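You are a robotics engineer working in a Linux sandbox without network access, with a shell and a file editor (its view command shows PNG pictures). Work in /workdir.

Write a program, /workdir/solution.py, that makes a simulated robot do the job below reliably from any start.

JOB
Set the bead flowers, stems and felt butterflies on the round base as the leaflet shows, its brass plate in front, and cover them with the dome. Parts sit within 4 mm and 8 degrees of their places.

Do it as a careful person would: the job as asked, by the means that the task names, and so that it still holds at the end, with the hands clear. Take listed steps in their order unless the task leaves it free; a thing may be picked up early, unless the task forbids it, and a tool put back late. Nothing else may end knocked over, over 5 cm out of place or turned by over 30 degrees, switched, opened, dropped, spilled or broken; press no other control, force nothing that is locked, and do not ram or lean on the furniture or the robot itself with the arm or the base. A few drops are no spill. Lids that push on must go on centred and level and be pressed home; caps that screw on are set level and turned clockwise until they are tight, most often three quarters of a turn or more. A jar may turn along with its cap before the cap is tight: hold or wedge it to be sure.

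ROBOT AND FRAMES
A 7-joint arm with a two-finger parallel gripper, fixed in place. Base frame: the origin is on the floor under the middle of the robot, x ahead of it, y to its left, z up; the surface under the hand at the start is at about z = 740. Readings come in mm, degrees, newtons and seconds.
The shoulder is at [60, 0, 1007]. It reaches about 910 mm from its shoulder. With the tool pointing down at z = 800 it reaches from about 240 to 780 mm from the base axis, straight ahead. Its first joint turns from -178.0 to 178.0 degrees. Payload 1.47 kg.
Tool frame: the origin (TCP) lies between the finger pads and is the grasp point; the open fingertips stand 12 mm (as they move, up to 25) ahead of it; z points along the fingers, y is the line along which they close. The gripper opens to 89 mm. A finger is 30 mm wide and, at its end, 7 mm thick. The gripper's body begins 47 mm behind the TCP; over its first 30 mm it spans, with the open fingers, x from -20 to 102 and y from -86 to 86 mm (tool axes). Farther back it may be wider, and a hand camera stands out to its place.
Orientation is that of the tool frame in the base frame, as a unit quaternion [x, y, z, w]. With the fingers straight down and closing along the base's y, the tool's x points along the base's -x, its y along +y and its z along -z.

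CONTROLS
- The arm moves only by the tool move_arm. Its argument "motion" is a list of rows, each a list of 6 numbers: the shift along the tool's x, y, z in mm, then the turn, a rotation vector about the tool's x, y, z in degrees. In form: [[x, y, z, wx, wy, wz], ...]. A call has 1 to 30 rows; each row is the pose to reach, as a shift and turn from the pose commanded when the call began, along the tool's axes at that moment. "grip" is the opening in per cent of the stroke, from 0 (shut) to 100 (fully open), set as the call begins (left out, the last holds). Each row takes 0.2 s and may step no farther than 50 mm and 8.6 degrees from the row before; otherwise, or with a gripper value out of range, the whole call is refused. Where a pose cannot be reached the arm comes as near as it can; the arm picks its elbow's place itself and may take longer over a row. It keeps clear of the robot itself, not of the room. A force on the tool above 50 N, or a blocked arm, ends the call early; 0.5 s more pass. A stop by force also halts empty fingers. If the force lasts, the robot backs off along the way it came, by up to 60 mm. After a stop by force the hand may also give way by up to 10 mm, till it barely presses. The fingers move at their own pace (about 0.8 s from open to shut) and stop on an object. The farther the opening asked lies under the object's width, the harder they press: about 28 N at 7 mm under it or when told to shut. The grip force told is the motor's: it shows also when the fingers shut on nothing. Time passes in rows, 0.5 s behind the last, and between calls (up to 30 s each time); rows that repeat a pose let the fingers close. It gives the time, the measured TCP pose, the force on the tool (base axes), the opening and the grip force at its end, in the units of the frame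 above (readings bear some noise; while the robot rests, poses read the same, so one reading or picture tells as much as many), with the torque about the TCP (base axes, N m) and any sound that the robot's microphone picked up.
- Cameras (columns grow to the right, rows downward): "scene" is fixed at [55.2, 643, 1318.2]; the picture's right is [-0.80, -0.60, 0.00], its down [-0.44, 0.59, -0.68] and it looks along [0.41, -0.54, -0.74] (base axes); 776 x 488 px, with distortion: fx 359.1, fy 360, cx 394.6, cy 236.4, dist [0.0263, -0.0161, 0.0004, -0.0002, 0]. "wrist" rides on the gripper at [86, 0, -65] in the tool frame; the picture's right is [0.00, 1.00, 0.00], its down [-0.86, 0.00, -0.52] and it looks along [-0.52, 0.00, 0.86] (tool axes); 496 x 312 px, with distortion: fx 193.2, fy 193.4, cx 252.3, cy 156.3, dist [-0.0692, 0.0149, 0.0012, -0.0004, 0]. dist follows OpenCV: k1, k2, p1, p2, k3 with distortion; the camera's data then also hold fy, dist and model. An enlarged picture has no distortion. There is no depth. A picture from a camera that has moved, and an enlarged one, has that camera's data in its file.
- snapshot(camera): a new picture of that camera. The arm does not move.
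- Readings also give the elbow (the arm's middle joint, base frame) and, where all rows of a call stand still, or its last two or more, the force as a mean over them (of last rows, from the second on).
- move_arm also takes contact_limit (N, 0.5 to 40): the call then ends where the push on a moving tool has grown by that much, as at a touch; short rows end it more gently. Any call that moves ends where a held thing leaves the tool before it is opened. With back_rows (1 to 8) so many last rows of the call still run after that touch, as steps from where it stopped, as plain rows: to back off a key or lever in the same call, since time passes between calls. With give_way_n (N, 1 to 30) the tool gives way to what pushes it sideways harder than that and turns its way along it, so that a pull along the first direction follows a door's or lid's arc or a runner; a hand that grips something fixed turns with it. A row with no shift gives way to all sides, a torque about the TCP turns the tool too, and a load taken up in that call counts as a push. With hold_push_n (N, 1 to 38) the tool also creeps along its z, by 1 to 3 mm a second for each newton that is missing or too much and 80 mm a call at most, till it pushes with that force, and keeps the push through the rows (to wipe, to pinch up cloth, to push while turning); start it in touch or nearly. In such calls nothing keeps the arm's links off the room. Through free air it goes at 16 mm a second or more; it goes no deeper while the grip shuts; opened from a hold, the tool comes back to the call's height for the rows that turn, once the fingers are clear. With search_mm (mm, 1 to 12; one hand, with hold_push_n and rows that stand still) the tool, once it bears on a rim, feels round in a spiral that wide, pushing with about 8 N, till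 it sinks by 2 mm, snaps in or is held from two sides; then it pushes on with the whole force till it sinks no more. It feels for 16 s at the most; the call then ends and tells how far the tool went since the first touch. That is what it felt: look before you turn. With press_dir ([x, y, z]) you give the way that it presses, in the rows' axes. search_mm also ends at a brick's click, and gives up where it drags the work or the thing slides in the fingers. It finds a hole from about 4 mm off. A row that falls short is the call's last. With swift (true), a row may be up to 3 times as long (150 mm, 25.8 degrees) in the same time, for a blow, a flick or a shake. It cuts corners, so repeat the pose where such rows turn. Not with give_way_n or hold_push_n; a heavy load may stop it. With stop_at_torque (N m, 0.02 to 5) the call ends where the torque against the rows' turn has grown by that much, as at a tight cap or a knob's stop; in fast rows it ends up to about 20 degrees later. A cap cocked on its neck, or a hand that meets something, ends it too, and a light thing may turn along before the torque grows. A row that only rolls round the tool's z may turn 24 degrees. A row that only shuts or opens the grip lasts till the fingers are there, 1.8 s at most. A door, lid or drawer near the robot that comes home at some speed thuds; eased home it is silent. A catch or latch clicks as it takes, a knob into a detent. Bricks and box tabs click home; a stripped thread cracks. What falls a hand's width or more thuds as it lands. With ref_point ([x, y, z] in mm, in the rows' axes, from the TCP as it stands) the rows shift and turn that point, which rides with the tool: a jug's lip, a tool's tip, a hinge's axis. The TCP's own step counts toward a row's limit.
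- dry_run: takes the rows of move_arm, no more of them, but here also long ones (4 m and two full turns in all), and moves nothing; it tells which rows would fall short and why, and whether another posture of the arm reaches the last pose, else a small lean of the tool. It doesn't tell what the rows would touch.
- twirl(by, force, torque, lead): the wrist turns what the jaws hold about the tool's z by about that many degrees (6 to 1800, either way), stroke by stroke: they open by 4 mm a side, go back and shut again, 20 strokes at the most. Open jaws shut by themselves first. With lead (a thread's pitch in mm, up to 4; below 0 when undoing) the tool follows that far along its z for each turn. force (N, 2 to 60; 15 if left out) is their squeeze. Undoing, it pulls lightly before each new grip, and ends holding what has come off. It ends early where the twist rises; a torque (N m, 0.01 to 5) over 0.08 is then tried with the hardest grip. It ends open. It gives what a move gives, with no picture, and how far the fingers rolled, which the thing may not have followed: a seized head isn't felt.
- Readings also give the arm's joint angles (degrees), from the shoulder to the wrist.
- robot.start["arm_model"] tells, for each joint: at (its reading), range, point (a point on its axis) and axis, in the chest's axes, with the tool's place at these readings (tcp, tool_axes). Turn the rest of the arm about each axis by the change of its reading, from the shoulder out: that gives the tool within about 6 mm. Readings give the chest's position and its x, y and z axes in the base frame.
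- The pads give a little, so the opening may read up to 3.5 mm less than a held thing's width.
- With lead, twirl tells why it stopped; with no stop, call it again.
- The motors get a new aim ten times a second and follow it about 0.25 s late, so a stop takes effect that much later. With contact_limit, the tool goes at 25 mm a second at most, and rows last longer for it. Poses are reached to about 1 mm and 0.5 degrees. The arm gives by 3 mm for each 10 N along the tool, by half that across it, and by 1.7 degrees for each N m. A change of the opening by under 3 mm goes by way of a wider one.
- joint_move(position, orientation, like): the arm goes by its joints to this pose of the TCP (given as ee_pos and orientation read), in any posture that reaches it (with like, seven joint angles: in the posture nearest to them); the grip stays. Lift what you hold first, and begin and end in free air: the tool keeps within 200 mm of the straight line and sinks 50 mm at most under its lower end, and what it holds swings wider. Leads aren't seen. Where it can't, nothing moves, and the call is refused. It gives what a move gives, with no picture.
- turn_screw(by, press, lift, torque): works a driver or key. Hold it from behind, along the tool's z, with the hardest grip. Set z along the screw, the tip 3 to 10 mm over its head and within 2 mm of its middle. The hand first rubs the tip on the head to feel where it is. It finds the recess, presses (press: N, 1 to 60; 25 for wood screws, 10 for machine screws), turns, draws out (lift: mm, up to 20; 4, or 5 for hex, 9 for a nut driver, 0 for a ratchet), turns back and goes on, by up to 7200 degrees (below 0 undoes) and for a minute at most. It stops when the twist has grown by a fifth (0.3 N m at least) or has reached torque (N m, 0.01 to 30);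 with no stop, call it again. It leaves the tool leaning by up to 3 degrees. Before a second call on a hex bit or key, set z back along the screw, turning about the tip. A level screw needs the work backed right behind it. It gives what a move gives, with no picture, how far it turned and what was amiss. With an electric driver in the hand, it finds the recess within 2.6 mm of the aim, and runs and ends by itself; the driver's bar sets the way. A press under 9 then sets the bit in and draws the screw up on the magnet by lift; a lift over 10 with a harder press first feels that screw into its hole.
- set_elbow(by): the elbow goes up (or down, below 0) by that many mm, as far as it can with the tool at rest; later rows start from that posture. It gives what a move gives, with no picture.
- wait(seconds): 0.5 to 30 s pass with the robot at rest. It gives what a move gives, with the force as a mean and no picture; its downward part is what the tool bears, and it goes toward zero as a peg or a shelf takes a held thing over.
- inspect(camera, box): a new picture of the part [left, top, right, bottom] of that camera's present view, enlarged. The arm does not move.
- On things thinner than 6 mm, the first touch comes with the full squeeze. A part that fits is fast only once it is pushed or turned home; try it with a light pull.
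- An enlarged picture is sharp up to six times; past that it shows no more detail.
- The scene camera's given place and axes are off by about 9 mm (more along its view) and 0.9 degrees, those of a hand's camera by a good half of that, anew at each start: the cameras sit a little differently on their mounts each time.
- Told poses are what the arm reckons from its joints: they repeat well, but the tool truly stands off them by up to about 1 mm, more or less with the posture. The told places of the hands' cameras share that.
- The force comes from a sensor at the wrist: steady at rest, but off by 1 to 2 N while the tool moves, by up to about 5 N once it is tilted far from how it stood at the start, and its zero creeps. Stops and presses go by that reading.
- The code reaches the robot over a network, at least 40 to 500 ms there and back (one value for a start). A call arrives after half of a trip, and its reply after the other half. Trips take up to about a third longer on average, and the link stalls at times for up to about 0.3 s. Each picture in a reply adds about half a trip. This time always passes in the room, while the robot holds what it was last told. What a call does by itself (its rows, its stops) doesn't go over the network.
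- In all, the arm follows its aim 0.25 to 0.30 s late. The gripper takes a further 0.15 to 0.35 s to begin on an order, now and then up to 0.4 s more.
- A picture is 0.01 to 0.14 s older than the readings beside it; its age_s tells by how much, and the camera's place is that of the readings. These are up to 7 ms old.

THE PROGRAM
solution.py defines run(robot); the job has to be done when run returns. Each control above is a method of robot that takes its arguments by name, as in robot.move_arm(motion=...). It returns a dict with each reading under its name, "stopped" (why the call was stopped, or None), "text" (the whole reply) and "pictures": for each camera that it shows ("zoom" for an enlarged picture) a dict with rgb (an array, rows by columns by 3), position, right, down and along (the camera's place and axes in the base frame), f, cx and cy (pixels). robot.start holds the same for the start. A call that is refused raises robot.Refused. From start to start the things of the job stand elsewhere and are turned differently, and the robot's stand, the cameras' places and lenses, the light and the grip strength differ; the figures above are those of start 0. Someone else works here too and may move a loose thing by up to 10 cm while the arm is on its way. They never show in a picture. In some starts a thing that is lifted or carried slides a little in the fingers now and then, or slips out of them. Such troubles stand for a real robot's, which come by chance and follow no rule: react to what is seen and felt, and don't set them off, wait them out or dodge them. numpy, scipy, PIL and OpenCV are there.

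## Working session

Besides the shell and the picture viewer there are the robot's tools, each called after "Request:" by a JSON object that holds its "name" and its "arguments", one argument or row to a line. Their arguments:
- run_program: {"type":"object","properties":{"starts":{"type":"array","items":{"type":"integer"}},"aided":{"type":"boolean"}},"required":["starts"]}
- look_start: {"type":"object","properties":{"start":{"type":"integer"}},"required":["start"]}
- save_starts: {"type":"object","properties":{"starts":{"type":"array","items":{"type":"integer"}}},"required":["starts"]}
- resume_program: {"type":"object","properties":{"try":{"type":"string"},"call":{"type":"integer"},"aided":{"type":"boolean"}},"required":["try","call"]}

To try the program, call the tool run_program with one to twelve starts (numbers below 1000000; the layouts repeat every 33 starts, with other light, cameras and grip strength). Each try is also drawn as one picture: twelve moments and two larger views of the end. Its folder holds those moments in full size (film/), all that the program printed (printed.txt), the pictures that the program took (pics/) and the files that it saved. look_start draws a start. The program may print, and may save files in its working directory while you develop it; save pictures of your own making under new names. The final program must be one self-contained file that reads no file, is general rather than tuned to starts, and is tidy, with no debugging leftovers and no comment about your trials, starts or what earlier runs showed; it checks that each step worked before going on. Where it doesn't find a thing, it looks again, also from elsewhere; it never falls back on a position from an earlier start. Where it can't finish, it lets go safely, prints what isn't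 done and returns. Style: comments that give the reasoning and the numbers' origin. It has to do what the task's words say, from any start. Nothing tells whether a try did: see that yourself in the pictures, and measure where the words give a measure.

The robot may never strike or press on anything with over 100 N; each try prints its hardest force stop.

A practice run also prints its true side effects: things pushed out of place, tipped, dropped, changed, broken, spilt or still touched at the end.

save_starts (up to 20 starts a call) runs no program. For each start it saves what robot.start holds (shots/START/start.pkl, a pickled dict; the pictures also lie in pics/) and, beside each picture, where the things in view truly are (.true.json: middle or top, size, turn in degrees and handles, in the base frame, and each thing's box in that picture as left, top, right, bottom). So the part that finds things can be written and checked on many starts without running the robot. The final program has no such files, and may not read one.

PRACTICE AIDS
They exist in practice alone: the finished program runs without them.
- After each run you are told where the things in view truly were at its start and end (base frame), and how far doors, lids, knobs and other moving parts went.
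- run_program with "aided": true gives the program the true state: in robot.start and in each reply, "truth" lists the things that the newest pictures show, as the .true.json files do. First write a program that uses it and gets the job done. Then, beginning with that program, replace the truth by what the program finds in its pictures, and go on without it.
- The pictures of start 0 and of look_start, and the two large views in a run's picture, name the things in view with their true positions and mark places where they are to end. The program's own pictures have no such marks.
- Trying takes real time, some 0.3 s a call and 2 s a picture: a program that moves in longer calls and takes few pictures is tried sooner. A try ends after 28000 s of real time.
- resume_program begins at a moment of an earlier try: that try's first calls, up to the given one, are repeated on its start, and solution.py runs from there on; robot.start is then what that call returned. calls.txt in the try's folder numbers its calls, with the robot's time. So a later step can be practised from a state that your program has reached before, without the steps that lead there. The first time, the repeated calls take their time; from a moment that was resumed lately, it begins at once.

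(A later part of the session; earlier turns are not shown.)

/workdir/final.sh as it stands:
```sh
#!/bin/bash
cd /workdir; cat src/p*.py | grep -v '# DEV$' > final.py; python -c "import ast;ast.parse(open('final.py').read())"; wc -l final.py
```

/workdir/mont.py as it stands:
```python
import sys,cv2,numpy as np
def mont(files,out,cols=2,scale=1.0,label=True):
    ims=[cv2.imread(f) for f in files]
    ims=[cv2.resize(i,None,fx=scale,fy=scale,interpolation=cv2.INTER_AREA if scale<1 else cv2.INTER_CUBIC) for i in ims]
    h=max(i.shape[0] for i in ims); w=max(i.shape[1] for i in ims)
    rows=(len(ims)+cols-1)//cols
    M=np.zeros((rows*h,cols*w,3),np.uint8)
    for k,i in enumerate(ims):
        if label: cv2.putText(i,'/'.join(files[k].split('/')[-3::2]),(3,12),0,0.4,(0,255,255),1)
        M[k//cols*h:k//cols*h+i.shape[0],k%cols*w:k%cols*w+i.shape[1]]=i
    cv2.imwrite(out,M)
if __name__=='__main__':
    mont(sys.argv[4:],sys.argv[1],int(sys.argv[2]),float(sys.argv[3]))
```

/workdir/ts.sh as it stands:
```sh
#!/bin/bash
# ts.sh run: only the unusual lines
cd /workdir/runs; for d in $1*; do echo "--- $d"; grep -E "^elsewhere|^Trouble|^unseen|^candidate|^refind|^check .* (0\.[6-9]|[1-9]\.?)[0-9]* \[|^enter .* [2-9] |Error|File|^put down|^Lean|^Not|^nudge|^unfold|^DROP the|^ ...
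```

```bash
cd /workdir && ./final.sh && cp final.py solution.py && diff final_run033.py final.py; awk 'length>120' final.py; python tf.py 043 2>&1 | cut -c1-230; for d in runs/043_*; do awk -v f=$d '/^enter/{ if ($6<3.5) print f, $0}' $d/trace.txt; done; ./ts.sh 043 8
```

```text
2102 final.py
1506c1506,1507
<             tool = self.place_of(part, spin) @ held.inverse()
---
>             place = self.place_of(part, spin)
>             tool = place @ held.inverse()
1508a1510,1512
>             # A hovering pin's foot shows against what lies some 22 mm behind its hole; against brass it has no edge.
>             behind = place.p + 22 * heading(tool_yaw(tool.R)) - self.base.at(PLATE[0].anchor)
>             price += 2 * (part.has_pin and norm(behind[:2]) < 22)
1861c1865,1866
<             arm.move(arm.pose.shifted(6 * UP))
---
>             # A touch too soft for a stop leaves the commanded pose up to 5 mm lower, and the rise counts from there.
>             arm.send([arm.pose.shifted(9 * UP)] * 2)
043_start14 | turn 0 | red 0.7/0 | yel 0.4/0 | pin 0.4/0 | sho 0.3/0 | med 0.9/0 | lon 0.7/0 | ora 0.3/0/0 | blu 1.1/0/0 | pur 0.6/0/0 | dom 1.0/0
   moved pink bead flower calls 128 129 [334. 362. 780.] [341. 340. 780.] tilt 0
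   moved pink bead flower calls 165 166 [433. 325. 780.] [453. 341. 780.] tilt 0
   moved pink bead flower calls 172 173 [453. 341. 780.] [466. 359. 780.] tilt 0
043_start31 | turn 0 | red 0.7/0 | yel 1.0/0 | pin 0.4/0 | sho 0.3/0 | med 0.8/0 | lon 0.7/0 | ora 0.3/0/0 | blu 0.3/0/0 | pur 0.7/0/0 | dom 0.0/0
   moved yellow bead flower calls 120 121 [449. 416. 780.] [471. 427. 780.] tilt 0
043_start33 | turn 0 | red 0.7/0 | yel 0.4/0 | pin 0.4/0 | sho 0.9/0 | med 0.9/0 | lon 0.7/0 | ora 1.3/0/0 | blu 0.3/0/0 | pur 0.6/0/-1 | dom 1.0/0
043_start37 | turn 0 | red 0.7/0 | yel 1.0/0 | pin 0.6/0 | sho 0.3/0 | med 0.9/0 | lon 0.7/0 | ora 0.3/0/0 | blu 1.5/0/0 | pur 0.7/0/0 | dom 2.0/0
   moved yellow bead flower calls 130 131 [341. 463. 780.] [343. 487. 780.] tilt 0
   moved yellow bead flower calls 136 137 [343. 487. 780.] [354. 511. 780.] tilt 0
   moved yellow bead flower calls 142 143 [354. 511. 780.] [373. 530. 780.] tilt 0
   moved yellow bead flower calls 148 149 [373. 530. 780.] [393. 540. 780.] tilt 0
043_start41 | turn -1 | red 1.2/0 | yel 0.6/0 | pin 0.7/0 | sho 1.1/0 | med 0.4/0 | lon 0.3/0 | ora 1.1/0/0 | blu 0.4/0/1 | pur 0.3/0/0 | dom 1.0/0
   moved yellow bead flower calls 123 124 [449. 436. 780.] [447. 461. 780.] tilt 0
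043_start47 | turn 1 | red 0.9/0 | yel 0.7/0 | pin 1.5/0 | sho 0.4/0 | med 0.4/0 | lon 0.3/0 | ora 1.1/0/-1 | blu 0.4/0/-1 | pur 1.1/0/0 | dom 2.0/0
   moved pink bead flower calls 131 132 [333. 361. 780.] [341. 340. 780.] tilt 0
   moved pink bead flower calls 137 138 [341. 340. 780.] [356. 320. 780.] tilt 0
   moved pink bead flower calls 143 144 [356. 320. 780.] [373. 307. 780.] tilt 0
   moved pink bead flower calls 149 150 [373. 307. 780.] [392. 297. 780.] tilt 0
   moved pink bead flower calls 155 156 [392. 297. 780.] [411. 289. 780.] tilt 0
   moved pink bead flower calls 161 162 [411. 289. 780.] [433. 289. 780.] tilt 0
   moved pink bead flower calls 167 168 [433. 289. 780.] [454. 301. 780.] tilt 0
   moved pink bead flower calls 173 174 [454. 301. 780.] [471. 319. 780.] tilt 0
   moved clear display dome calls 461 462 [622. 248. 984.] [417. 347. 986.] tilt 0
043_start51 | turn 0 | red 1.6/0 | yel 1.4/0 | pin 0.4/0 | sho 0.8/0 | med 0.3/0 | lon 0.7/0 | ora 0.8/0/0 | blu 0.3/0/0 | pur 0.7/0/0 | dom 1.0/0
   moved yellow bead flower calls 125 126 [343. 447. 780.] [338. 470. 780.] tilt 0
   moved clear display dome calls 352 353 [611. 312. 979.] [399. 465. 986.] tilt 0
   moved clear display dome calls 355 356 [399. 466. 986.] [400. 466. 978.] tilt 0
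   moved clear display dome calls 357 358 [400. 466. 866.] [401. 466. 853.] tilt 0
043_start64 | turn 0 | red 1.6/0 | yel 0.4/0 | pin 0.4/0 | sho 1.3/0 | med 0.8/0 | lon 0.7/0 | ora 1.3/0/1 | blu 0.3/0/0 | pur 1.5/0/0 | dom 1.0/0
   moved pink bead flower calls 129 130 [373. 455. 780.] [382. 434. 780.] tilt 0
   moved pink bead flower calls 147 148 [420. 409. 780.] [444. 406. 780.] tilt 0
   moved pink bead flower calls 159 160 [459. 414. 780.] [481. 426. 780.] tilt 0
   moved pink bead flower calls 171 172 [490. 441. 780.] [497. 458. 780.] tilt 0
043_start9 | turn 0 | red 0.7/0 | yel 0.4/0 | pin 0.4/0 | sho 0.3/0 | med 1.1/0 | lon 0.8/0 | ora 0.3/0/0 | blu 0.8/0/-1 | pur 0.7/0/0 | dom 1.0/0
runs/043_start31 enter the purple butterfly 0 1.34 [ 0.1 -0.5  0.8]
runs/043_start37 enter the purple butterfly 0 1.45 [ 0.2 -0.6  1. ]
runs/043_start47 enter the pink flower 0 1.32 [-0.1  0.   0.6]
runs/043_start47 enter the short stem 0 1.4 [0.3 0.1 0.1]
runs/043_start9 enter the purple butterfly 0 1.89 [-0.4 -0.2  0.9]
--- 043_start14
--- 043_start31
check the blue butterfly 0.78 [ 1.3  2.8 -0.3] [-1.3  0.5 -0.1]
--- 043_start33
--- 043_start37
check the blue butterfly 0.96 [ 2.7  2.7 -0.6] [-0.9  1.4 -0.2]
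check the blue butterfly 0.84 [ 2.4  2.3 -0.5] [-0.3  1.6  0.3]
check the blue butterfly 0.87 [2.6 2.3 0.1] [-0.4  1.9  0.7]
check the blue butterfly 0.98 [ 2.6  2.9 -0.5] [-0.5  1.7 -0.3]
--- 043_start41
check the long stem 1.39 [ 5.2 -1.1  1.6] [ 0.7  4.  -0. ]
--- 043_start47
Trouble: a move ended early (stopped in row 10: the held thing left the tool; the commanded pose is now the measured one)
elsewhere the blue butterfly 0.33 [300.2 445.3 785.1] 180
examine the blue butterfly [0.73 0.71] [303.1 445.3 783.2] 176.1 -71.6
plan the blue butterfly inf
put down the blue butterfly [163. 570. 773.] 88 -7.2
examine the blue butterfly [0.82 0.87] [155.1 577.7 754.2] 52.6 -108.4
plan the blue butterfly inf
put down the blue butterfly [308. 485. 751.] 0 -14.8
--- 043_start51
--- 043_start64
check the long stem 1.23 [-4.8 -0.6  1. ] [ 0.7 -3.4  0. ]
check the long stem 1.47 [5.4 1.9 1.3] [-1.7  3.8 -0. ]
check the blue butterfly 0.84 [ 2.   2.4 -1.2] [-1.   0.8 -0. ]
--- 043_start9
check the long stem 1.26 [-0.9  4.7  1.7] [-3.4 -0.9 -0. ]
check the long stem 1.37 [3.8 3.6 1.5] [-2.8  3.   0. ]
check the long stem 1.33 [ 0.5 -5.2  1.1] [3.8 0.3 0. ]
check the blue butterfly 0.83 [ 2.6  1.9 -0.8] [-0.6  1.8  0.2]
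check the blue butterfly 0.9 [ 2.9  2.1 -0.5] [-0.5  2.1 -0.3]
```

Request:
{"name": "run_program", "arguments": {
  "starts": [5000,5001,5002,5003,5004,5005,5006,5007,5008,5009,5010],
  "aided": false
}}

```text
start 5000: the program ran to its end; ended at 659 s after 384 calls; force stops 0; side effects: none; picture: runs/044_start5000/film.png
truly, at the start (base frame, mm): round walnut base middle [414.0, 449.0, 765.0], turned -45.0 degrees; red bead flower middle [463.0, 195.0, 765.0], turned -45.0 degrees; yellow bead flower middle [509.0, 149.0, 765.0], turned -45.0 degrees; pink bead flower middle [417.0, 240.0, 765.0], turned -45.0 degrees; short brass stem middle [166.0, 491.0, 776.0], turned -45.0 degrees; orange felt butterfly middle [247.0, 693.0, 781.0], turned -45.0 degrees; medium brass stem middle [127.0, 530.0, 788.0], turned -45.0 degrees; blue felt butterfly middle [216.0, 576.0, 781.0], turned -45.0 degrees; long brass stem middle [205.0, 453.0, 800.0], turned -45.0 degrees; purple felt butterfly middle [329.0, 612.0, 781.0], turned -45.0 degrees; clear display dome middle [587.0, 283.0, 831.0], turned -45.0 degrees; grey bead board middle [378.0, 414.0, 757.0], turned -45.0 degrees; dome display leaflet middle [569.0, 616.0, 873.0], turned -48.0 degrees
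truly, at the end (base frame, mm): round walnut base middle [414.0, 449.0, 765.0], turned -45.0 degrees; red bead flower middle [376.0, 412.0, 780.0], turned -30.0 degrees; yellow bead flower middle [403.0, 509.0, 780.0], turned 15.0 degrees; pink bead flower middle [473.0, 439.0, 780.0], turned 15.0 degrees; short brass stem middle [427.0, 411.0, 790.0], turned -57.0 degrees; orange felt butterfly middle [427.0, 411.0, 822.0], turned -45.0 degrees; medium brass stem middle [376.0, 462.0, 802.0], turned -74.0 degrees; blue felt butterfly middle [376.0, 462.0, 846.0], turned -45.0 degrees; long brass stem middle [429.0, 465.0, 815.0], turned -63.0 degrees; purple felt butterfly middle [429.0, 465.0, 871.0], turned -45.0 degrees; clear display dome middle [415.0, 449.0, 853.0], turned -15.0 degrees; grey bead board middle [378.0, 414.0, 757.0], turned -45.0 degrees; dome display leaflet middle [569.0, 616.0, 873.0], turned -48.0 degrees
Done: all parts are set and covered.

start 5001: the program ran to its end; ended at 611 s after 371 calls; force stops 0; side effects: none; picture: runs/044_start5001/film.png
truly, at the start (base frame, mm): round walnut base middle [402.0, 462.0, 765.0], turned 50.0 degrees; red bead flower middle [498.0, 230.0, 765.0], turned -45.0 degrees; yellow bead flower middle [544.0, 184.0, 765.0], turned -45.0 degrees; pink bead flower middle [453.0, 276.0, 765.0], turned -45.0 degrees; short brass stem middle [201.0, 527.0, 776.0], turned -45.0 degrees; orange felt butterfly middle [283.0, 728.0, 781.0], turned -45.0 degrees; medium brass stem middle [163.0, 566.0, 788.0], turned -45.0 degrees; blue felt butterfly middle [251.0, 612.0, 781.0], turned -45.0 degrees; long brass stem middle [240.0, 488.0, 800.0], turned -45.0 degrees; purple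 felt butterfly middle [364.0, 647.0, 781.0], turned -45.0 degrees; clear display dome middle [622.0, 318.0, 831.0], turned -45.0 degrees
truly, at the end (base frame, mm): round walnut base middle [402.0, 466.0, 765.0], turned -45.0 degrees; red bead flower middle [363.0, 429.0, 780.0], turned 120.0 degrees; yellow bead flower middle [391.0, 526.0, 780.0], turned -86.0 degrees; pink bead flower middle [462.0, 455.0, 780.0], turned -114.0 degrees; orange felt butterfly middle [415.0, 428.0, 822.0], turned -46.0 degrees; blue felt butterfly middle [364.0, 479.0, 846.0], turned -45.0 degrees; purple felt butterfly middle [418.0, 482.0, 871.0], turned -45.0 degrees; clear display dome middle [403.0, 466.0, 853.0], turned -15.0 degrees; grey bead board middle [414.0, 449.0, 757.0], turned -45.0 degrees; dome display leaflet middle [586.0, 665.0, 873.0], turned -43.0 degrees
Done: all parts are set and covered.

start 5002: the program ran to its end; ended at 736 s after 386 calls; force stops 0; side effects: none; picture: runs/044_start5002/film.png
truly, at the start (base frame, mm): round walnut base middle [425.0, 399.0, 765.0], turned -39.0 degrees; red bead flower middle [533.0, 186.0, 765.0], turned -44.0 degrees; yellow bead flower middle [585.0, 161.0, 765.0], turned -21.0 degrees; pink bead flower middle [487.0, 231.0, 765.0], turned -44.0 degrees; short brass stem middle [231.0, 478.0, 776.0], turned -44.0 degrees; orange felt butterfly middle [309.0, 681.0, 781.0], turned -44.0 degrees; medium brass stem middle [192.0, 516.0, 788.0], turned -44.0 degrees; blue felt butterfly middle [280.0, 564.0, 781.0], turned -44.0 degrees; long brass stem middle [271.0, 440.0, 800.0], turned -44.0 degrees; purple felt butterfly middle [392.0, 601.0, 781.0], turned -44.0 degrees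; clear display dome middle [656.0, 276.0, 831.0], turned -44.0 degrees
truly, at the end (base frame, mm): round walnut base middle [425.0, 399.0, 765.0], turned -45.0 degrees; red bead flower middle [387.0, 362.0, 780.0], turned -30.0 degrees; yellow bead flower middle [415.0, 459.0, 780.0], turned 25.0 degrees; pink bead flower middle [485.0, 390.0, 780.0], turned -29.0 degrees; orange felt butterfly middle [438.0, 362.0, 822.0], turned -45.0 degrees; medium brass stem middle [387.0, 412.0, 802.0], turned -70.0 degrees; blue felt butterfly middle [387.0, 412.0, 846.0], turned -45.0 degrees; long brass stem middle [441.0, 416.0, 815.0], turned -61.0 degrees; purple felt butterfly middle [441.0, 416.0, 871.0], turned -45.0 degrees; clear display dome middle [426.0, 401.0, 853.0], turned -14.0 degrees; grey bead board middle [445.0, 404.0, 757.0], turned -44.0 degrees; dome display leaflet middle [611.0, 659.0, 873.0], turned -43.0 degrees
Done: all parts are set and covered.

start 5003: the program ran to its end; ended at 673 s after 404 calls; force stops 0; side effects: none; picture: runs/044_start5003/film.png
truly, at the start (base frame, mm): round walnut base middle [449.0, 414.0, 765.0], turned -45.0 degrees; red bead flower middle [498.0, 159.0, 765.0], turned -45.0 degrees; yellow bead flower middle [544.0, 113.0, 765.0], turned -45.0 degrees; pink bead flower middle [453.0, 205.0, 765.0], turned -45.0 degrees; short brass stem middle [201.0, 456.0, 776.0], turned -45.0 degrees; orange felt butterfly middle [283.0, 658.0, 781.0], turned -45.0 degrees; medium brass stem middle [163.0, 495.0, 788.0], turned -45.0 degrees; blue felt butterfly middle [251.0, 541.0, 781.0], turned -45.0 degrees; long brass stem middle [240.0, 417.0, 800.0], turned -45.0 degrees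; purple felt butterfly middle [364.0, 576.0, 781.0], turned -45.0 degrees; clear display dome middle [622.0, 248.0, 831.0], turned -45.0 degrees; grey bead board middle [414.0, 378.0, 757.0], turned -45.0 degrees
truly, at the end (base frame, mm): round walnut base middle [449.0, 414.0, 765.0], turned -45.0 degrees; red bead flower middle [411.0, 376.0, 780.0], turned -30.0 degrees; yellow bead flower middle [438.0, 474.0, 780.0], turned 15.0 degrees; pink bead flower middle [509.0, 403.0, 780.0], turned 14.0 degrees; orange felt butterfly middle [463.0, 376.0, 822.0], turned -46.0 degrees; blue felt butterfly middle [411.0, 426.0, 846.0], turned -45.0 degrees; long brass stem middle [465.0, 429.0, 815.0], turned -63.0 degrees; purple felt butterfly middle [466.0, 430.0, 871.0], turned -46.0 degrees; clear display dome middle [448.0, 414.0, 853.0], turned -15.0 degrees; grey bead board middle [414.0, 378.0, 757.0], turned -45.0 degrees; dome display leaflet middle [646.0, 547.0, 873.0], turned -46.0 degrees
Trouble: a move ended early (stopped in row 2: the held thing left the tool; the commanded pose is now the measured one)
Done: all parts are set and covered.

start 5004: the program ran to its end; ended at 1025 s after 548 calls; force stops 0; side effects: none; picture: runs/044_start5004/film.png
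truly, at the start (base frame, mm): round walnut base middle [414.0, 449.0, 765.0], turned -45.0 degrees; red bead flower middle [463.0, 195.0, 765.0], turned -45.0 degrees; yellow bead flower middle [509.0, 149.0, 765.0], turned -45.0 degrees; pink bead flower middle [423.0, 260.0, 765.0], turned 149.0 degrees; short brass stem middle [166.0, 491.0, 776.0], turned -45.0 degrees; orange felt butterfly middle [247.0, 693.0, 781.0], turned -45.0 degrees; medium brass stem middle [127.0, 530.0, 788.0], turned -45.0 degrees; blue felt butterfly middle [216.0, 576.0, 781.0], turned -45.0 degrees; long brass stem middle [205.0, 453.0, 800.0], turned -45.0 degrees; purple felt butterfly middle [329.0, 612.0, 781.0], turned -45.0 degrees; clear display dome middle [587.0, 283.0, 831.0], turned -45.0 degrees; grey bead board middle [378.0, 414.0, 757.0], turned -45.0 degrees
truly, at the end (base frame, mm): round walnut base middle [414.0, 449.0, 765.0], turned -45.0 degrees; red bead flower middle [376.0, 411.0, 780.0], turned -30.0 degrees; yellow bead flower middle [403.0, 509.0, 780.0], turned 0.0 degrees; pink bead flower middle [473.0, 438.0, 780.0], turned 0.0 degrees; orange felt butterfly middle [427.0, 411.0, 822.0], turned -45.0 degrees; medium brass stem middle [375.0, 462.0, 802.0], turned -75.0 degrees; blue felt butterfly middle [376.0, 462.0, 846.0], turned -45.0 degrees; long brass stem middle [429.0, 465.0, 815.0], turned -62.0 degrees; purple felt butterfly middle [429.0, 465.0, 871.0], turned -46.0 degrees; clear display dome middle [414.0, 450.0, 853.0], turned -15.0 degrees; grey bead board middle [378.0, 414.0, 757.0], turned -45.0 degrees; dome display leaflet middle [583.0, 616.0, 873.0], turned -45.0 degrees
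Trouble: the pink flower is not between the fingers
Trouble: the hand has no room to take the pink flower
Trouble: the hand has no room to take the pink flower
Trouble: the hand has no room to take the pink flower
Done: all parts are set and covered.

start 5005: the program ran to its end; ended at 605 s after 352 calls; force stops 0; side effects: none; picture: runs/044_start5005/film.png
truly, at the start (base frame, mm): round walnut base middle [555.0, 378.0, 765.0], turned -45.0 degrees; red bead flower middle [605.0, 124.0, 765.0], turned -45.0 degrees; yellow bead flower middle [651.0, 78.0, 765.0], turned -45.0 degrees; pink bead flower middle [559.0, 170.0, 765.0], turned -45.0 degrees; short brass stem middle [308.0, 421.0, 776.0], turned -45.0 degrees; orange felt butterfly middle [389.0, 622.0, 781.0], turned -45.0 degrees; medium brass stem middle [269.0, 460.0, 788.0], turned -45.0 degrees; blue felt butterfly middle [357.0, 506.0, 781.0], turned -45.0 degrees; long brass stem middle [346.0, 382.0, 800.0], turned -45.0 degrees; purple felt butterfly middle [470.0, 541.0, 781.0], turned -45.0 degrees; clear display dome middle [728.0, 212.0, 831.0], turned -45.0 degrees
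truly, at the end (base frame, mm): round walnut base middle [555.0, 378.0, 765.0], turned -45.0 degrees; red bead flower middle [517.0, 341.0, 780.0], turned -45.0 degrees; yellow bead flower middle [545.0, 438.0, 780.0], turned 0.0 degrees; pink bead flower middle [615.0, 368.0, 780.0], turned -15.0 degrees; short brass stem middle [568.0, 340.0, 790.0], turned -57.0 degrees; orange felt butterfly middle [568.0, 340.0, 822.0], turned -45.0 degrees; medium brass stem middle [517.0, 391.0, 802.0], turned -80.0 degrees; blue felt butterfly middle [517.0, 391.0, 846.0], turned -45.0 degrees; long brass stem middle [571.0, 394.0, 815.0], turned -64.0 degrees; purple felt butterfly middle [571.0, 394.0, 871.0], turned -45.0 degrees; clear display dome middle [555.0, 379.0, 853.0], turned -15.0 degrees; grey bead board middle [520.0, 343.0, 757.0], turned -45.0 degrees; dome display leaflet middle [704.0, 557.0, 873.0], turned -45.0 degrees
Done: all parts are set and covered.

start 5006: the program ran to its end; ended at 646 s after 372 calls; force stops 0; side effects: none; picture: runs/044_start5006/film.png
truly, at the start (base frame, mm): round walnut base middle [520.0, 484.0, 765.0], turned -45.0 degrees; red bead flower middle [569.0, 230.0, 765.0], turned -45.0 degrees; yellow bead flower middle [615.0, 184.0, 765.0], turned -45.0 degrees; pink bead flower middle [523.0, 276.0, 765.0], turned -45.0 degrees; short brass stem middle [265.0, 515.0, 776.0], turned 7.0 degrees; orange felt butterfly middle [354.0, 728.0, 781.0], turned -45.0 degrees; medium brass stem middle [233.0, 566.0, 788.0], turned -45.0 degrees; blue felt butterfly middle [322.0, 612.0, 781.0], turned -45.0 degrees; long brass stem middle [311.0, 488.0, 800.0], turned -45.0 degrees; purple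 felt butterfly middle [435.0, 647.0, 781.0], turned -45.0 degrees; clear display dome middle [693.0, 318.0, 831.0], turned -45.0 degrees; grey bead board middle [484.0, 449.0, 757.0], turned -45.0 degrees
truly, at the end (base frame, mm): round walnut base middle [520.0, 484.0, 765.0], turned -45.0 degrees; red bead flower middle [482.0, 447.0, 780.0], turned -30.0 degrees; yellow bead flower middle [509.0, 544.0, 780.0], turned -15.0 degrees; pink bead flower middle [580.0, 474.0, 780.0], turned 0.0 degrees; short brass stem middle [533.0, 446.0, 790.0], turned -9.0 degrees; orange felt butterfly middle [532.0, 446.0, 822.0], turned -45.0 degrees; medium brass stem middle [482.0, 497.0, 802.0], turned -75.0 degrees; blue felt butterfly middle [482.0, 497.0, 846.0], turned -45.0 degrees; long brass stem middle [535.0, 500.0, 815.0], turned -60.0 degrees; purple felt butterfly middle [535.0, 500.0, 871.0], turned -45.0 degrees; clear display dome middle [519.0, 485.0, 853.0], turned -15.0 degrees; grey bead board middle [484.0, 449.0, 757.0], turned -45.0 degrees; dome display leaflet middle [671.0, 652.0, 873.0], turned -44.0 degrees
Done: all parts are set and covered.

start 5007: the program ran to its end; ended at 598 s after 349 calls; force stops 0; side effects: none; picture: runs/044_start5007/film.png
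truly, at the start (base frame, mm): round walnut base middle [484.0, 378.0, 765.0], turned -45.0 degrees; red bead flower middle [534.0, 124.0, 765.0], turned -45.0 degrees; yellow bead flower middle [580.0, 78.0, 765.0], turned -45.0 degrees; pink bead flower middle [488.0, 170.0, 765.0], turned -45.0 degrees; short brass stem middle [237.0, 421.0, 776.0], turned -45.0 degrees; orange felt butterfly middle [318.0, 622.0, 781.0], turned -45.0 degrees; medium brass stem middle [198.0, 460.0, 788.0], turned -45.0 degrees; blue felt butterfly middle [286.0, 506.0, 781.0], turned -45.0 degrees; long brass stem middle [276.0, 382.0, 800.0], turned -45.0 degrees; purple felt butterfly middle [400.0, 541.0, 781.0], turned -45.0 degrees; clear display dome middle [658.0, 212.0, 831.0], turned -45.0 degrees; grey bead board middle [449.0, 343.0, 757.0], turned -45.0 degrees
truly, at the end (base frame, mm): round walnut base middle [484.0, 378.0, 765.0], turned -45.0 degrees; red bead flower middle [447.0, 340.0, 780.0], turned -30.0 degrees; yellow bead flower middle [474.0, 439.0, 780.0], turned 0.0 degrees; pink bead flower middle [545.0, 368.0, 780.0], turned -30.0 degrees; orange felt butterfly middle [498.0, 341.0, 822.0], turned -45.0 degrees; blue felt butterfly middle [446.0, 391.0, 846.0], turned -45.0 degrees; long brass stem middle [500.0, 394.0, 815.0], turned -62.0 degrees; purple felt butterfly middle [500.0, 394.0, 871.0], turned -45.0 degrees; clear display dome middle [484.0, 378.0, 853.0], turned -14.0 degrees; grey bead board middle [449.0, 343.0, 757.0], turned -45.0 degrees; dome display leaflet middle [614.0, 565.0, 873.0], turned -45.0 degrees
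Done: all parts are set and covered.

start 5008: the program ran to its end; ended at 671 s after 401 calls; force stops 0; side effects: none; picture: runs/044_start5008/film.png
truly, at the start (base frame, mm): round walnut base middle [449.0, 484.0, 765.0], turned -45.0 degrees; red bead flower middle [498.0, 230.0, 765.0], turned -45.0 degrees; yellow bead flower middle [544.0, 184.0, 765.0], turned -45.0 degrees; pink bead flower middle [442.0, 258.0, 765.0], turned -123.0 degrees; short brass stem middle [201.0, 504.0, 776.0], turned 98.0 degrees; orange felt butterfly middle [283.0, 728.0, 781.0], turned -45.0 degrees; medium brass stem middle [163.0, 566.0, 788.0], turned -45.0 degrees; blue felt butterfly middle [251.0, 612.0, 781.0], turned -45.0 degrees; long brass stem middle [240.0, 488.0, 800.0], turned -45.0 degrees; purple felt butterfly middle [364.0, 647.0, 781.0], turned -45.0 degrees; clear display dome middle [622.0, 318.0, 831.0], turned -45.0 degrees; grey bead board middle [414.0, 449.0, 757.0], turned -45.0 degrees
truly, at the end (base frame, mm): round walnut base middle [449.0, 484.0, 765.0], turned -45.0 degrees; red bead flower middle [411.0, 447.0, 780.0], turned -29.0 degrees; yellow bead flower middle [438.0, 545.0, 780.0], turned 3.0 degrees; pink bead flower middle [508.0, 474.0, 780.0], turned -120.0 degrees; orange felt butterfly middle [462.0, 447.0, 822.0], turned -45.0 degrees; blue felt butterfly middle [411.0, 497.0, 846.0], turned -45.0 degrees; purple felt butterfly middle [465.0, 500.0, 871.0], turned -45.0 degrees; clear display dome middle [448.0, 484.0, 853.0], turned -14.0 degrees; grey bead board middle [414.0, 449.0, 757.0], turned -45.0 degrees; dome display leaflet middle [621.0, 639.0, 873.0], turned -47.0 degrees
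Trouble: a move ended early (stopped in row 14: the held thing left the tool; the commanded pose is now the measured one)
Done: all parts are set and covered.

start 5009: the program ran to its end; ended at 796 s after 406 calls; force stops 0; side effects: none; picture: runs/044_start5009/film.png
truly, at the start (base frame, mm): round walnut base middle [520.0, 343.0, 765.0], turned -45.0 degrees; red bead flower middle [569.0, 88.0, 765.0], turned -45.0 degrees; yellow bead flower middle [615.0, 42.0, 765.0], turned -45.0 degrees; pink bead flower middle [533.0, 148.0, 765.0], turned 141.0 degrees; orange felt butterfly middle [354.0, 587.0, 781.0], turned -45.0 degrees; medium brass stem middle [233.0, 424.0, 788.0], turned -45.0 degrees; blue felt butterfly middle [322.0, 470.0, 781.0], turned -45.0 degrees; long brass stem middle [311.0, 346.0, 800.0], turned -45.0 degrees; purple felt butterfly middle [435.0, 506.0, 781.0], turned -45.0 degrees; clear display dome middle [693.0, 177.0, 831.0], turned -45.0 degrees; grey bead board middle [484.0, 308.0, 757.0], turned -45.0 degrees; dome display leaflet middle [625.0, 554.0, 873.0], turned -44.0 degrees
truly, at the end (base frame, mm): round walnut base middle [520.0, 343.0, 765.0], turned -45.0 degrees; red bead flower middle [482.0, 306.0, 780.0], turned -30.0 degrees; yellow bead flower middle [510.0, 403.0, 780.0], turned 0.0 degrees; pink bead flower middle [580.0, 332.0, 780.0], turned 155.0 degrees; orange felt butterfly middle [533.0, 305.0, 822.0], turned -45.0 degrees; blue felt butterfly middle [482.0, 356.0, 846.0], turned -46.0 degrees; purple felt butterfly middle [536.0, 359.0, 871.0], turned -45.0 degrees; clear display dome middle [521.0, 343.0, 853.0], turned -30.0 degrees; grey bead board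 middle [484.0, 308.0, 757.0], turned -45.0 degrees; dome display leaflet middle [625.0, 554.0, 873.0], turned -44.0 degrees
Trouble: a move ended early (stopped in row 14: the held thing left the tool; the commanded pose is now the measured one)
Done: all parts are set and covered.

start 5010: the program ran to its end; ended at 642 s after 373 calls; force stops 0; side effects: none; picture: runs/044_start5010/film.png
truly, at the start (base frame, mm): round walnut base middle [449.0, 555.0, 765.0], turned -45.0 degrees; red bead flower middle [498.0, 301.0, 765.0], turned -45.0 degrees; yellow bead flower middle [544.0, 255.0, 765.0], turned -45.0 degrees; pink bead flower middle [452.0, 347.0, 765.0], turned -45.0 degrees; short brass stem middle [186.0, 593.0, 776.0], turned -159.0 degrees; orange felt butterfly middle [283.0, 799.0, 781.0], turned -45.0 degrees; medium brass stem middle [163.0, 636.0, 788.0], turned -45.0 degrees; blue felt butterfly middle [251.0, 682.0, 781.0], turned -45.0 degrees; long brass stem middle [240.0, 559.0, 800.0], turned -45.0 degrees; purple felt butterfly middle [364.0, 718.0, 781.0], turned -45.0 degrees; clear display dome middle [622.0, 389.0, 831.0], turned -45.0 degrees
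truly, at the end (base frame, mm): round walnut base middle [449.0, 555.0, 765.0], turned -45.0 degrees; red bead flower middle [412.0, 518.0, 780.0], turned -30.0 degrees; yellow bead flower middle [438.0, 615.0, 780.0], turned -30.0 degrees; pink bead flower middle [509.0, 545.0, 780.0], turned 0.0 degrees; orange felt butterfly middle [461.0, 517.0, 822.0], turned -45.0 degrees; medium brass stem middle [411.0, 568.0, 802.0], turned -73.0 degrees; blue felt butterfly middle [411.0, 568.0, 846.0], turned -45.0 degrees; purple felt butterfly middle [465.0, 571.0, 871.0], turned -45.0 degrees; clear display dome middle [449.0, 555.0, 853.0], turned -15.0 degrees; grey bead board middle [414.0, 520.0, 757.0], turned -45.0 degrees; dome display leaflet middle [669.0, 650.0, 873.0], turned -44.0 degrees
Done: all parts are set and covered.
```

View /workdir/runs/044_start5004/film.png

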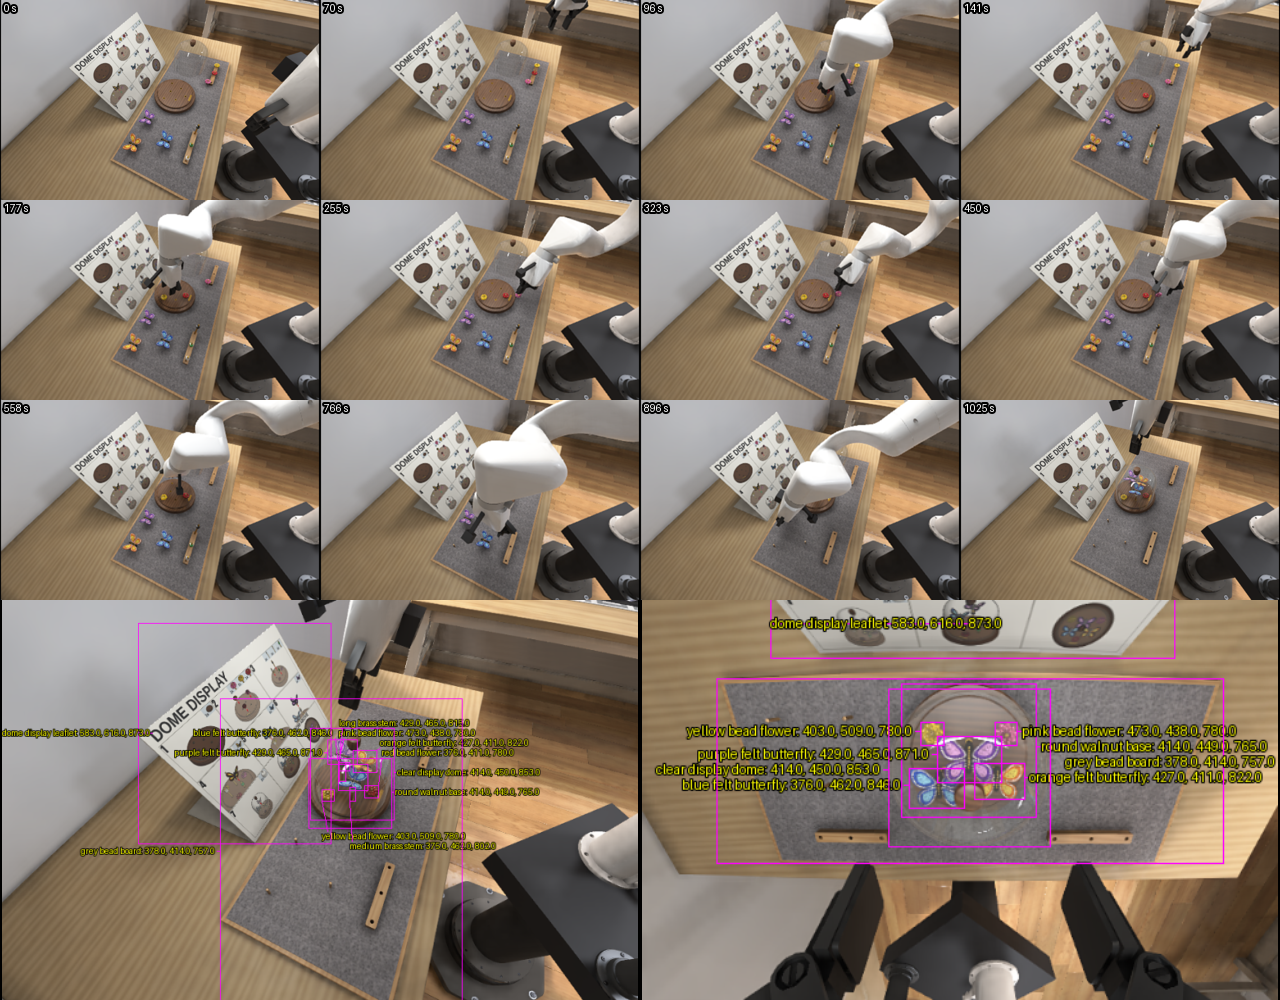

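```bash
cd /workdir; cp final.py final_run044.py; ls runs/044_start5004/pics/*.png | sed 's/.*\///; s/_zoom.png//' | tr '\n' ' ' | cut -c1-900
```

```text
000_scene.png 000_wrist.png 003_wrist.png 004 007 009 013 016 018 021_wrist.png 022_wrist.png 024_wrist.png 026 027 028 029 031 032 036 040 045 051 052 055 065 067 068 073 078 086 094 095 098 107 110 111 114 119 122 127 130 131 132 134 135 136 139 141 144 152 154 162 165 173 175 180 182 190 192 200 202 207 209 217 219 227 229 237 239 244 246 254 256 258 261 275 278 282 291 292 294 302 304 305 311 313 316 322 323 325 334 336 337 342 344 347 352 353 355 364 366 367 370 372 375 382 383 385 393 395 396 400 402 408 415 416 417 419 429 431 432 436 438 443 449 450 451 453 458 467 469 470 474 483 485 486 491 500 502 503 506 508 513 521 522 523 525 530 538 540 541 545 555 557 558 560 562 564 565 568 570 573 578 579 588 590 591 593 595 597 598 
```

```bash
cd /workdir && P=runs/044_start5004/pics; python mont.py m.png 5 .62 $(for n in 119 122 127 130 131 132 134 135 136 139 141 144 152 154 162 165 173 175 180 182 190 192 200 202 207 209 217 219 227 229 237 239 244 246 254 256 258 261 275 278; do echo $P/${n}_zoom.png; done); awk '$1>=95 && $1<=240{printf "%s:%s:%s ", $1,$2,substr($4,1,4)}' runs/044_start5004/calls.txt
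```

```text
95:183.9:move 96:188.9:move 97:190.0:move 98:190.1:insp 99:195.1:move 100:197.3:move 101:197.4:insp 102:198.8:move 103:200.8:move 104:204.1:move 105:204.2:insp 106:206.7:move 107:211.0:move 108:211.1:insp 109:211.2:insp 110:211.4:insp 111:211.5:insp 112:211.7:insp 113:211.8:insp 114:216.5:move 115:218.9:move 116:219.1:insp 117:221.7:move 118:221.8:insp 119:227.6:move 120:227.7:insp 121:231.6:move 122:234.5:move 123:236.8:move 124:237.8:move 125:240.1:move 126:244.2:move 127:244.3:insp 128:249.5:move 129:249.6:insp 130:255.3:move 131:258.2:move 132:260.3:move 133:261.4:move 134:263.6:move 135:267.4:move 136:267.5:insp 137:272.7:move 138:272.8:insp 139:279.4:move 140:282.3:move 141:284.3:move 142:285.4:move 143:287.7:move 144:290.2:move 145:290.2:insp 146:296.1:move 147:296.2:insp 148:300.4:move 149:302.5:move 150:306.4:move 151:306.5:insp 152:311.8:move 153:311.8:insp 154:317.9:move 155:320.8:move 156:322.9:move 157:324.0:move 158:326.2:move 159:329.9:move 160:330.0:insp 161:335.2:move 162:335.3:insp 163:339.9:move 164:342.8:move 165:345.2:move 166:346.2:move 167:348.5:move 168:352.1:move 169:352.2:insp 170:357.4:move 171:357.5:insp 172:361.6:move 173:363.6:move 174:365.6:move 175:365.7:insp 176:370.9:move 177:371.0:insp 178:377.5:move 179:380.4:move 180:382.5:move 181:383.6:move 182:385.8:move 183:389.9:move 184:390.0:insp 185:395.2:move 186:395.3:insp 187:402.1:move 188:404.9:move 189:407.3:move 190:408.4:move 191:410.7:move 192:414.6:move 193:414.7:insp 194:419.9:move 195:420.0:insp 196:427.6:move 197:430.5:move 198:433.2:move 199:434.3:move 200:436.5:move 201:440.9:move 202:441.0:insp 203:446.2:move 204:446.3:insp 205:450.2:move 206:452.3:move 207:454.2:move 208:454.3:insp 209:459.5:move 210:459.6:insp 211:466.9:move 212:469.8:move 213:473.9:move 214:474.9:move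 215:477.2:move 216:481.2:move 217:481.3:insp 218:483.7:move 219:483.8:insp 220:489.1:move 221:489.1:insp 222:495.8:move 223:498.6:move 224:498.7:insp 225:499.9:move 226:501.4:move 227:503.4:move 228:509.9:move 229:514.0:move 230:515.4:move 231:519.3:move 232:520.5:move 233:521.7:move 234:523.6:move 235:528.5:move 236:528.6:insp 237:530.0:set_ 238:535.1:move 239:535.1:insp 240:538.2:set_ 
```

View /workdir/m.png

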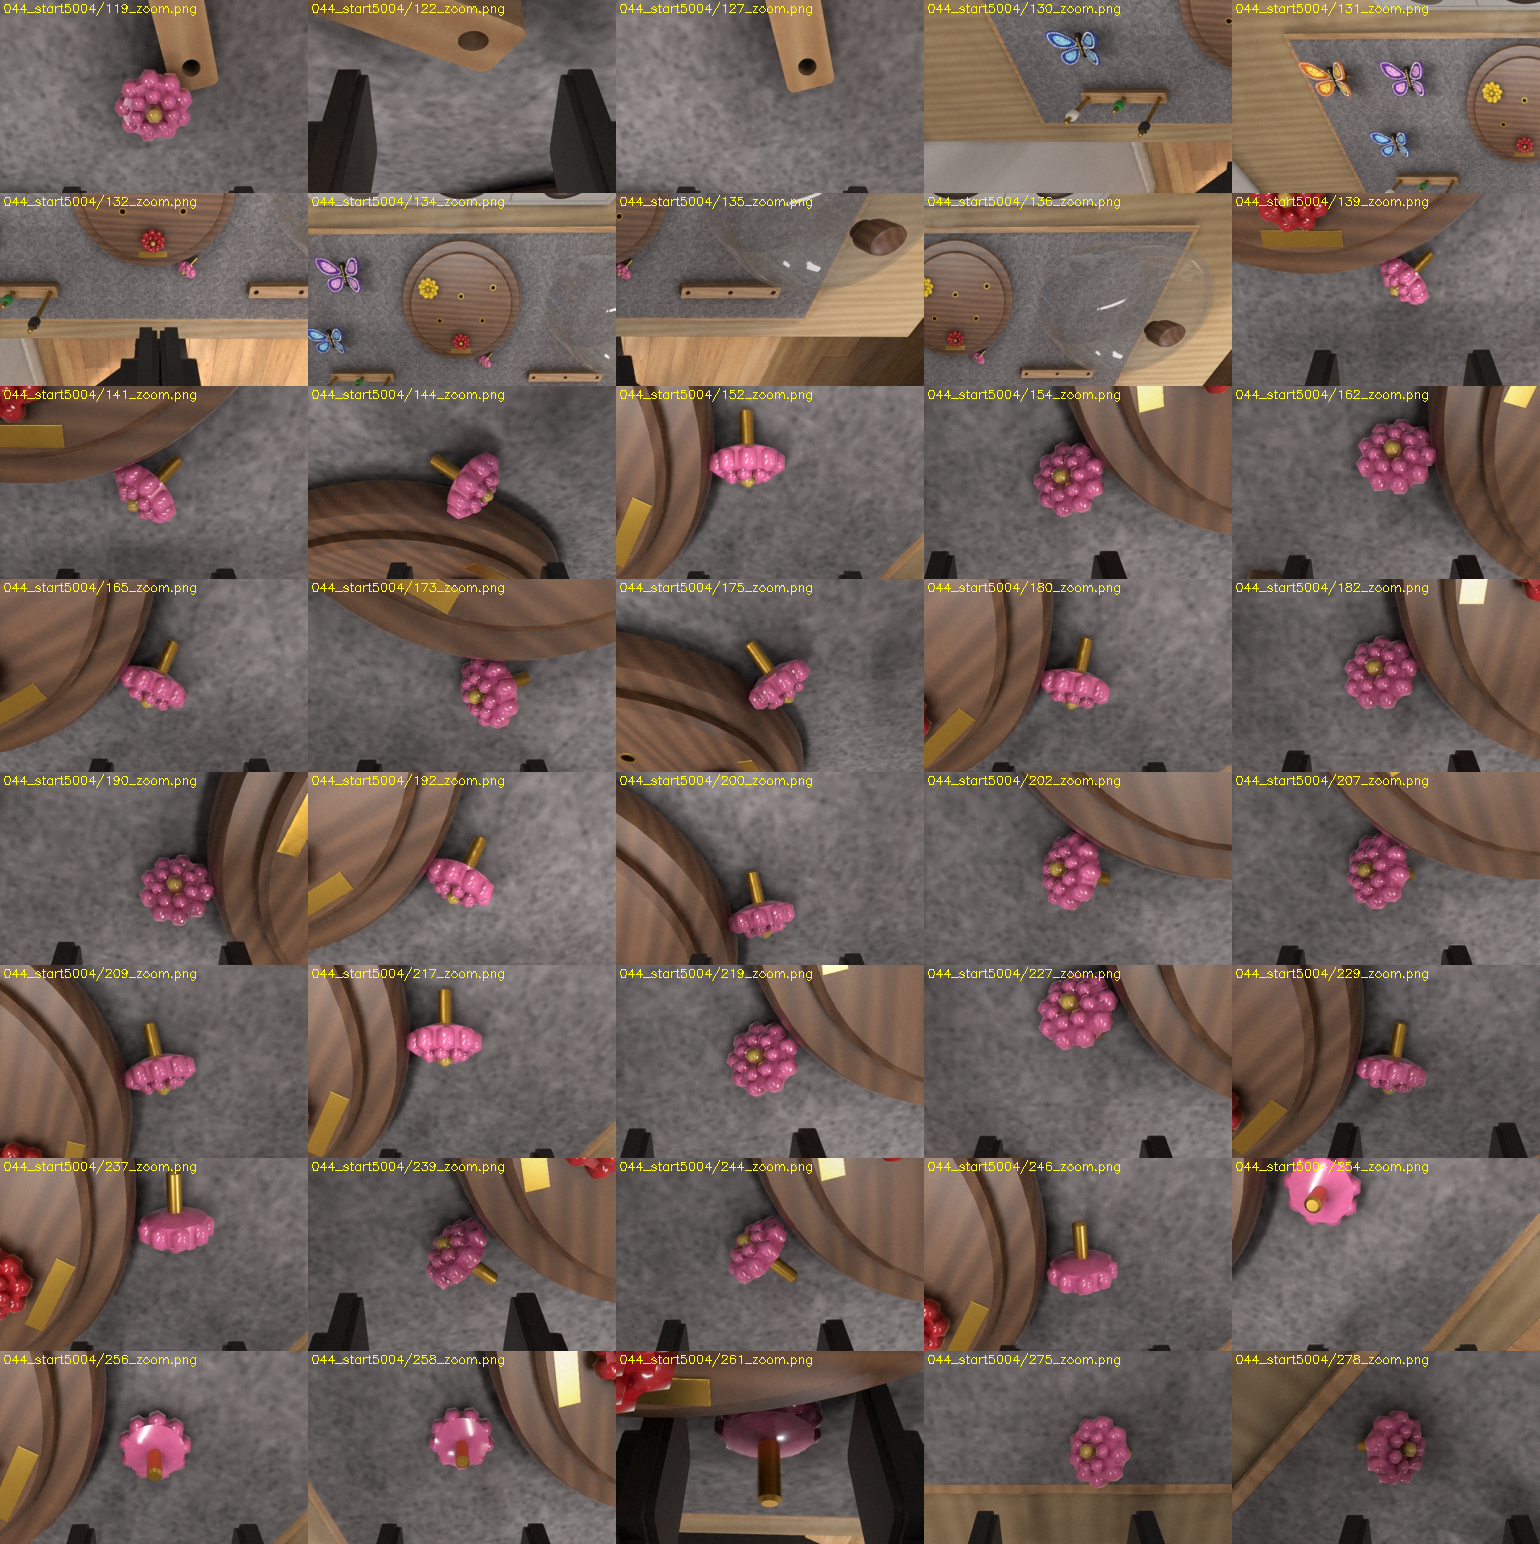

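```bash
cd /workdir && ./mk.sh && sed -n '/def pushes/,/def free_place/p;/def nudge/,/def shift/p' src/p4b_job.py | grep DEV; cat th.py
```

```text
2241 solution.py
        print('nudge', part, shift.round(), round(price, 1), round(tool_yaw(tool.R)), round(tool_lean(tool.R)))  # DEV
"""th.py run name first last: history of the true state"""
from dv import *
L=load(sys.argv[1]+'*'); last=None
for c in range(int(sys.argv[3]),min(int(sys.argv[4]),len(L))):
    o=L[c][2]
    s=[(t['name'][:4],t['centre'],t['yaw'],t.get('tilt'),t['foot_top_z']) for t in o.get('truth',[]) or [] if any(n in t['name'] for n in sys.argv[2].split(','))]
    if s and s!=last: print(c,L[c][0][:4],o.get('ee_pos'),o.get('gripper_width'),*s); last=s
```

Request:
{"name": "run_program", "arguments": {
  "starts": [5004],
  "aided": true
}}

```text
start 5004: the program ran to its end; ended at 601 s after 363 calls; force stops 0; side effects: none; picture: runs/045_start5004/film.png
truly, at the start (base frame, mm): round walnut base middle [414.0, 449.0, 765.0], turned -45.0 degrees; red bead flower middle [463.0, 195.0, 765.0], turned -45.0 degrees; yellow bead flower middle [509.0, 149.0, 765.0], turned -45.0 degrees; pink bead flower middle [423.0, 260.0, 765.0], turned 149.0 degrees; short brass stem middle [166.0, 491.0, 776.0], turned -45.0 degrees; orange felt butterfly middle [247.0, 693.0, 781.0], turned -45.0 degrees; medium brass stem middle [127.0, 530.0, 788.0], turned -45.0 degrees; blue felt butterfly middle [216.0, 576.0, 781.0], turned -45.0 degrees; long brass stem middle [205.0, 453.0, 800.0], turned -45.0 degrees; purple felt butterfly middle [329.0, 612.0, 781.0], turned -45.0 degrees; clear display dome middle [587.0, 283.0, 831.0], turned -45.0 degrees; grey bead board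 middle [378.0, 414.0, 757.0], turned -45.0 degrees
truly, at the end (base frame, mm): round walnut base middle [414.0, 449.0, 765.0], turned -45.0 degrees; red bead flower middle [376.0, 412.0, 780.0], turned -30.0 degrees; yellow bead flower middle [403.0, 510.0, 780.0], turned 0.0 degrees; pink bead flower middle [474.0, 438.0, 780.0], turned 150.0 degrees; orange felt butterfly middle [426.0, 411.0, 822.0], turned -45.0 degrees; medium brass stem middle [376.0, 462.0, 802.0], turned -74.0 degrees; blue felt butterfly middle [376.0, 462.0, 846.0], turned -45.0 degrees; long brass stem middle [430.0, 465.0, 815.0], turned -60.0 degrees; purple felt butterfly middle [430.0, 465.0, 871.0], turned -45.0 degrees; clear display dome middle [413.0, 450.0, 853.0], turned -14.0 degrees; grey bead board middle [378.0, 414.0, 757.0], turned -45.0 degrees; dome display leaflet middle [583.0, 616.0, 873.0], turned -45.0 degrees
Done: all parts are set and covered.
```

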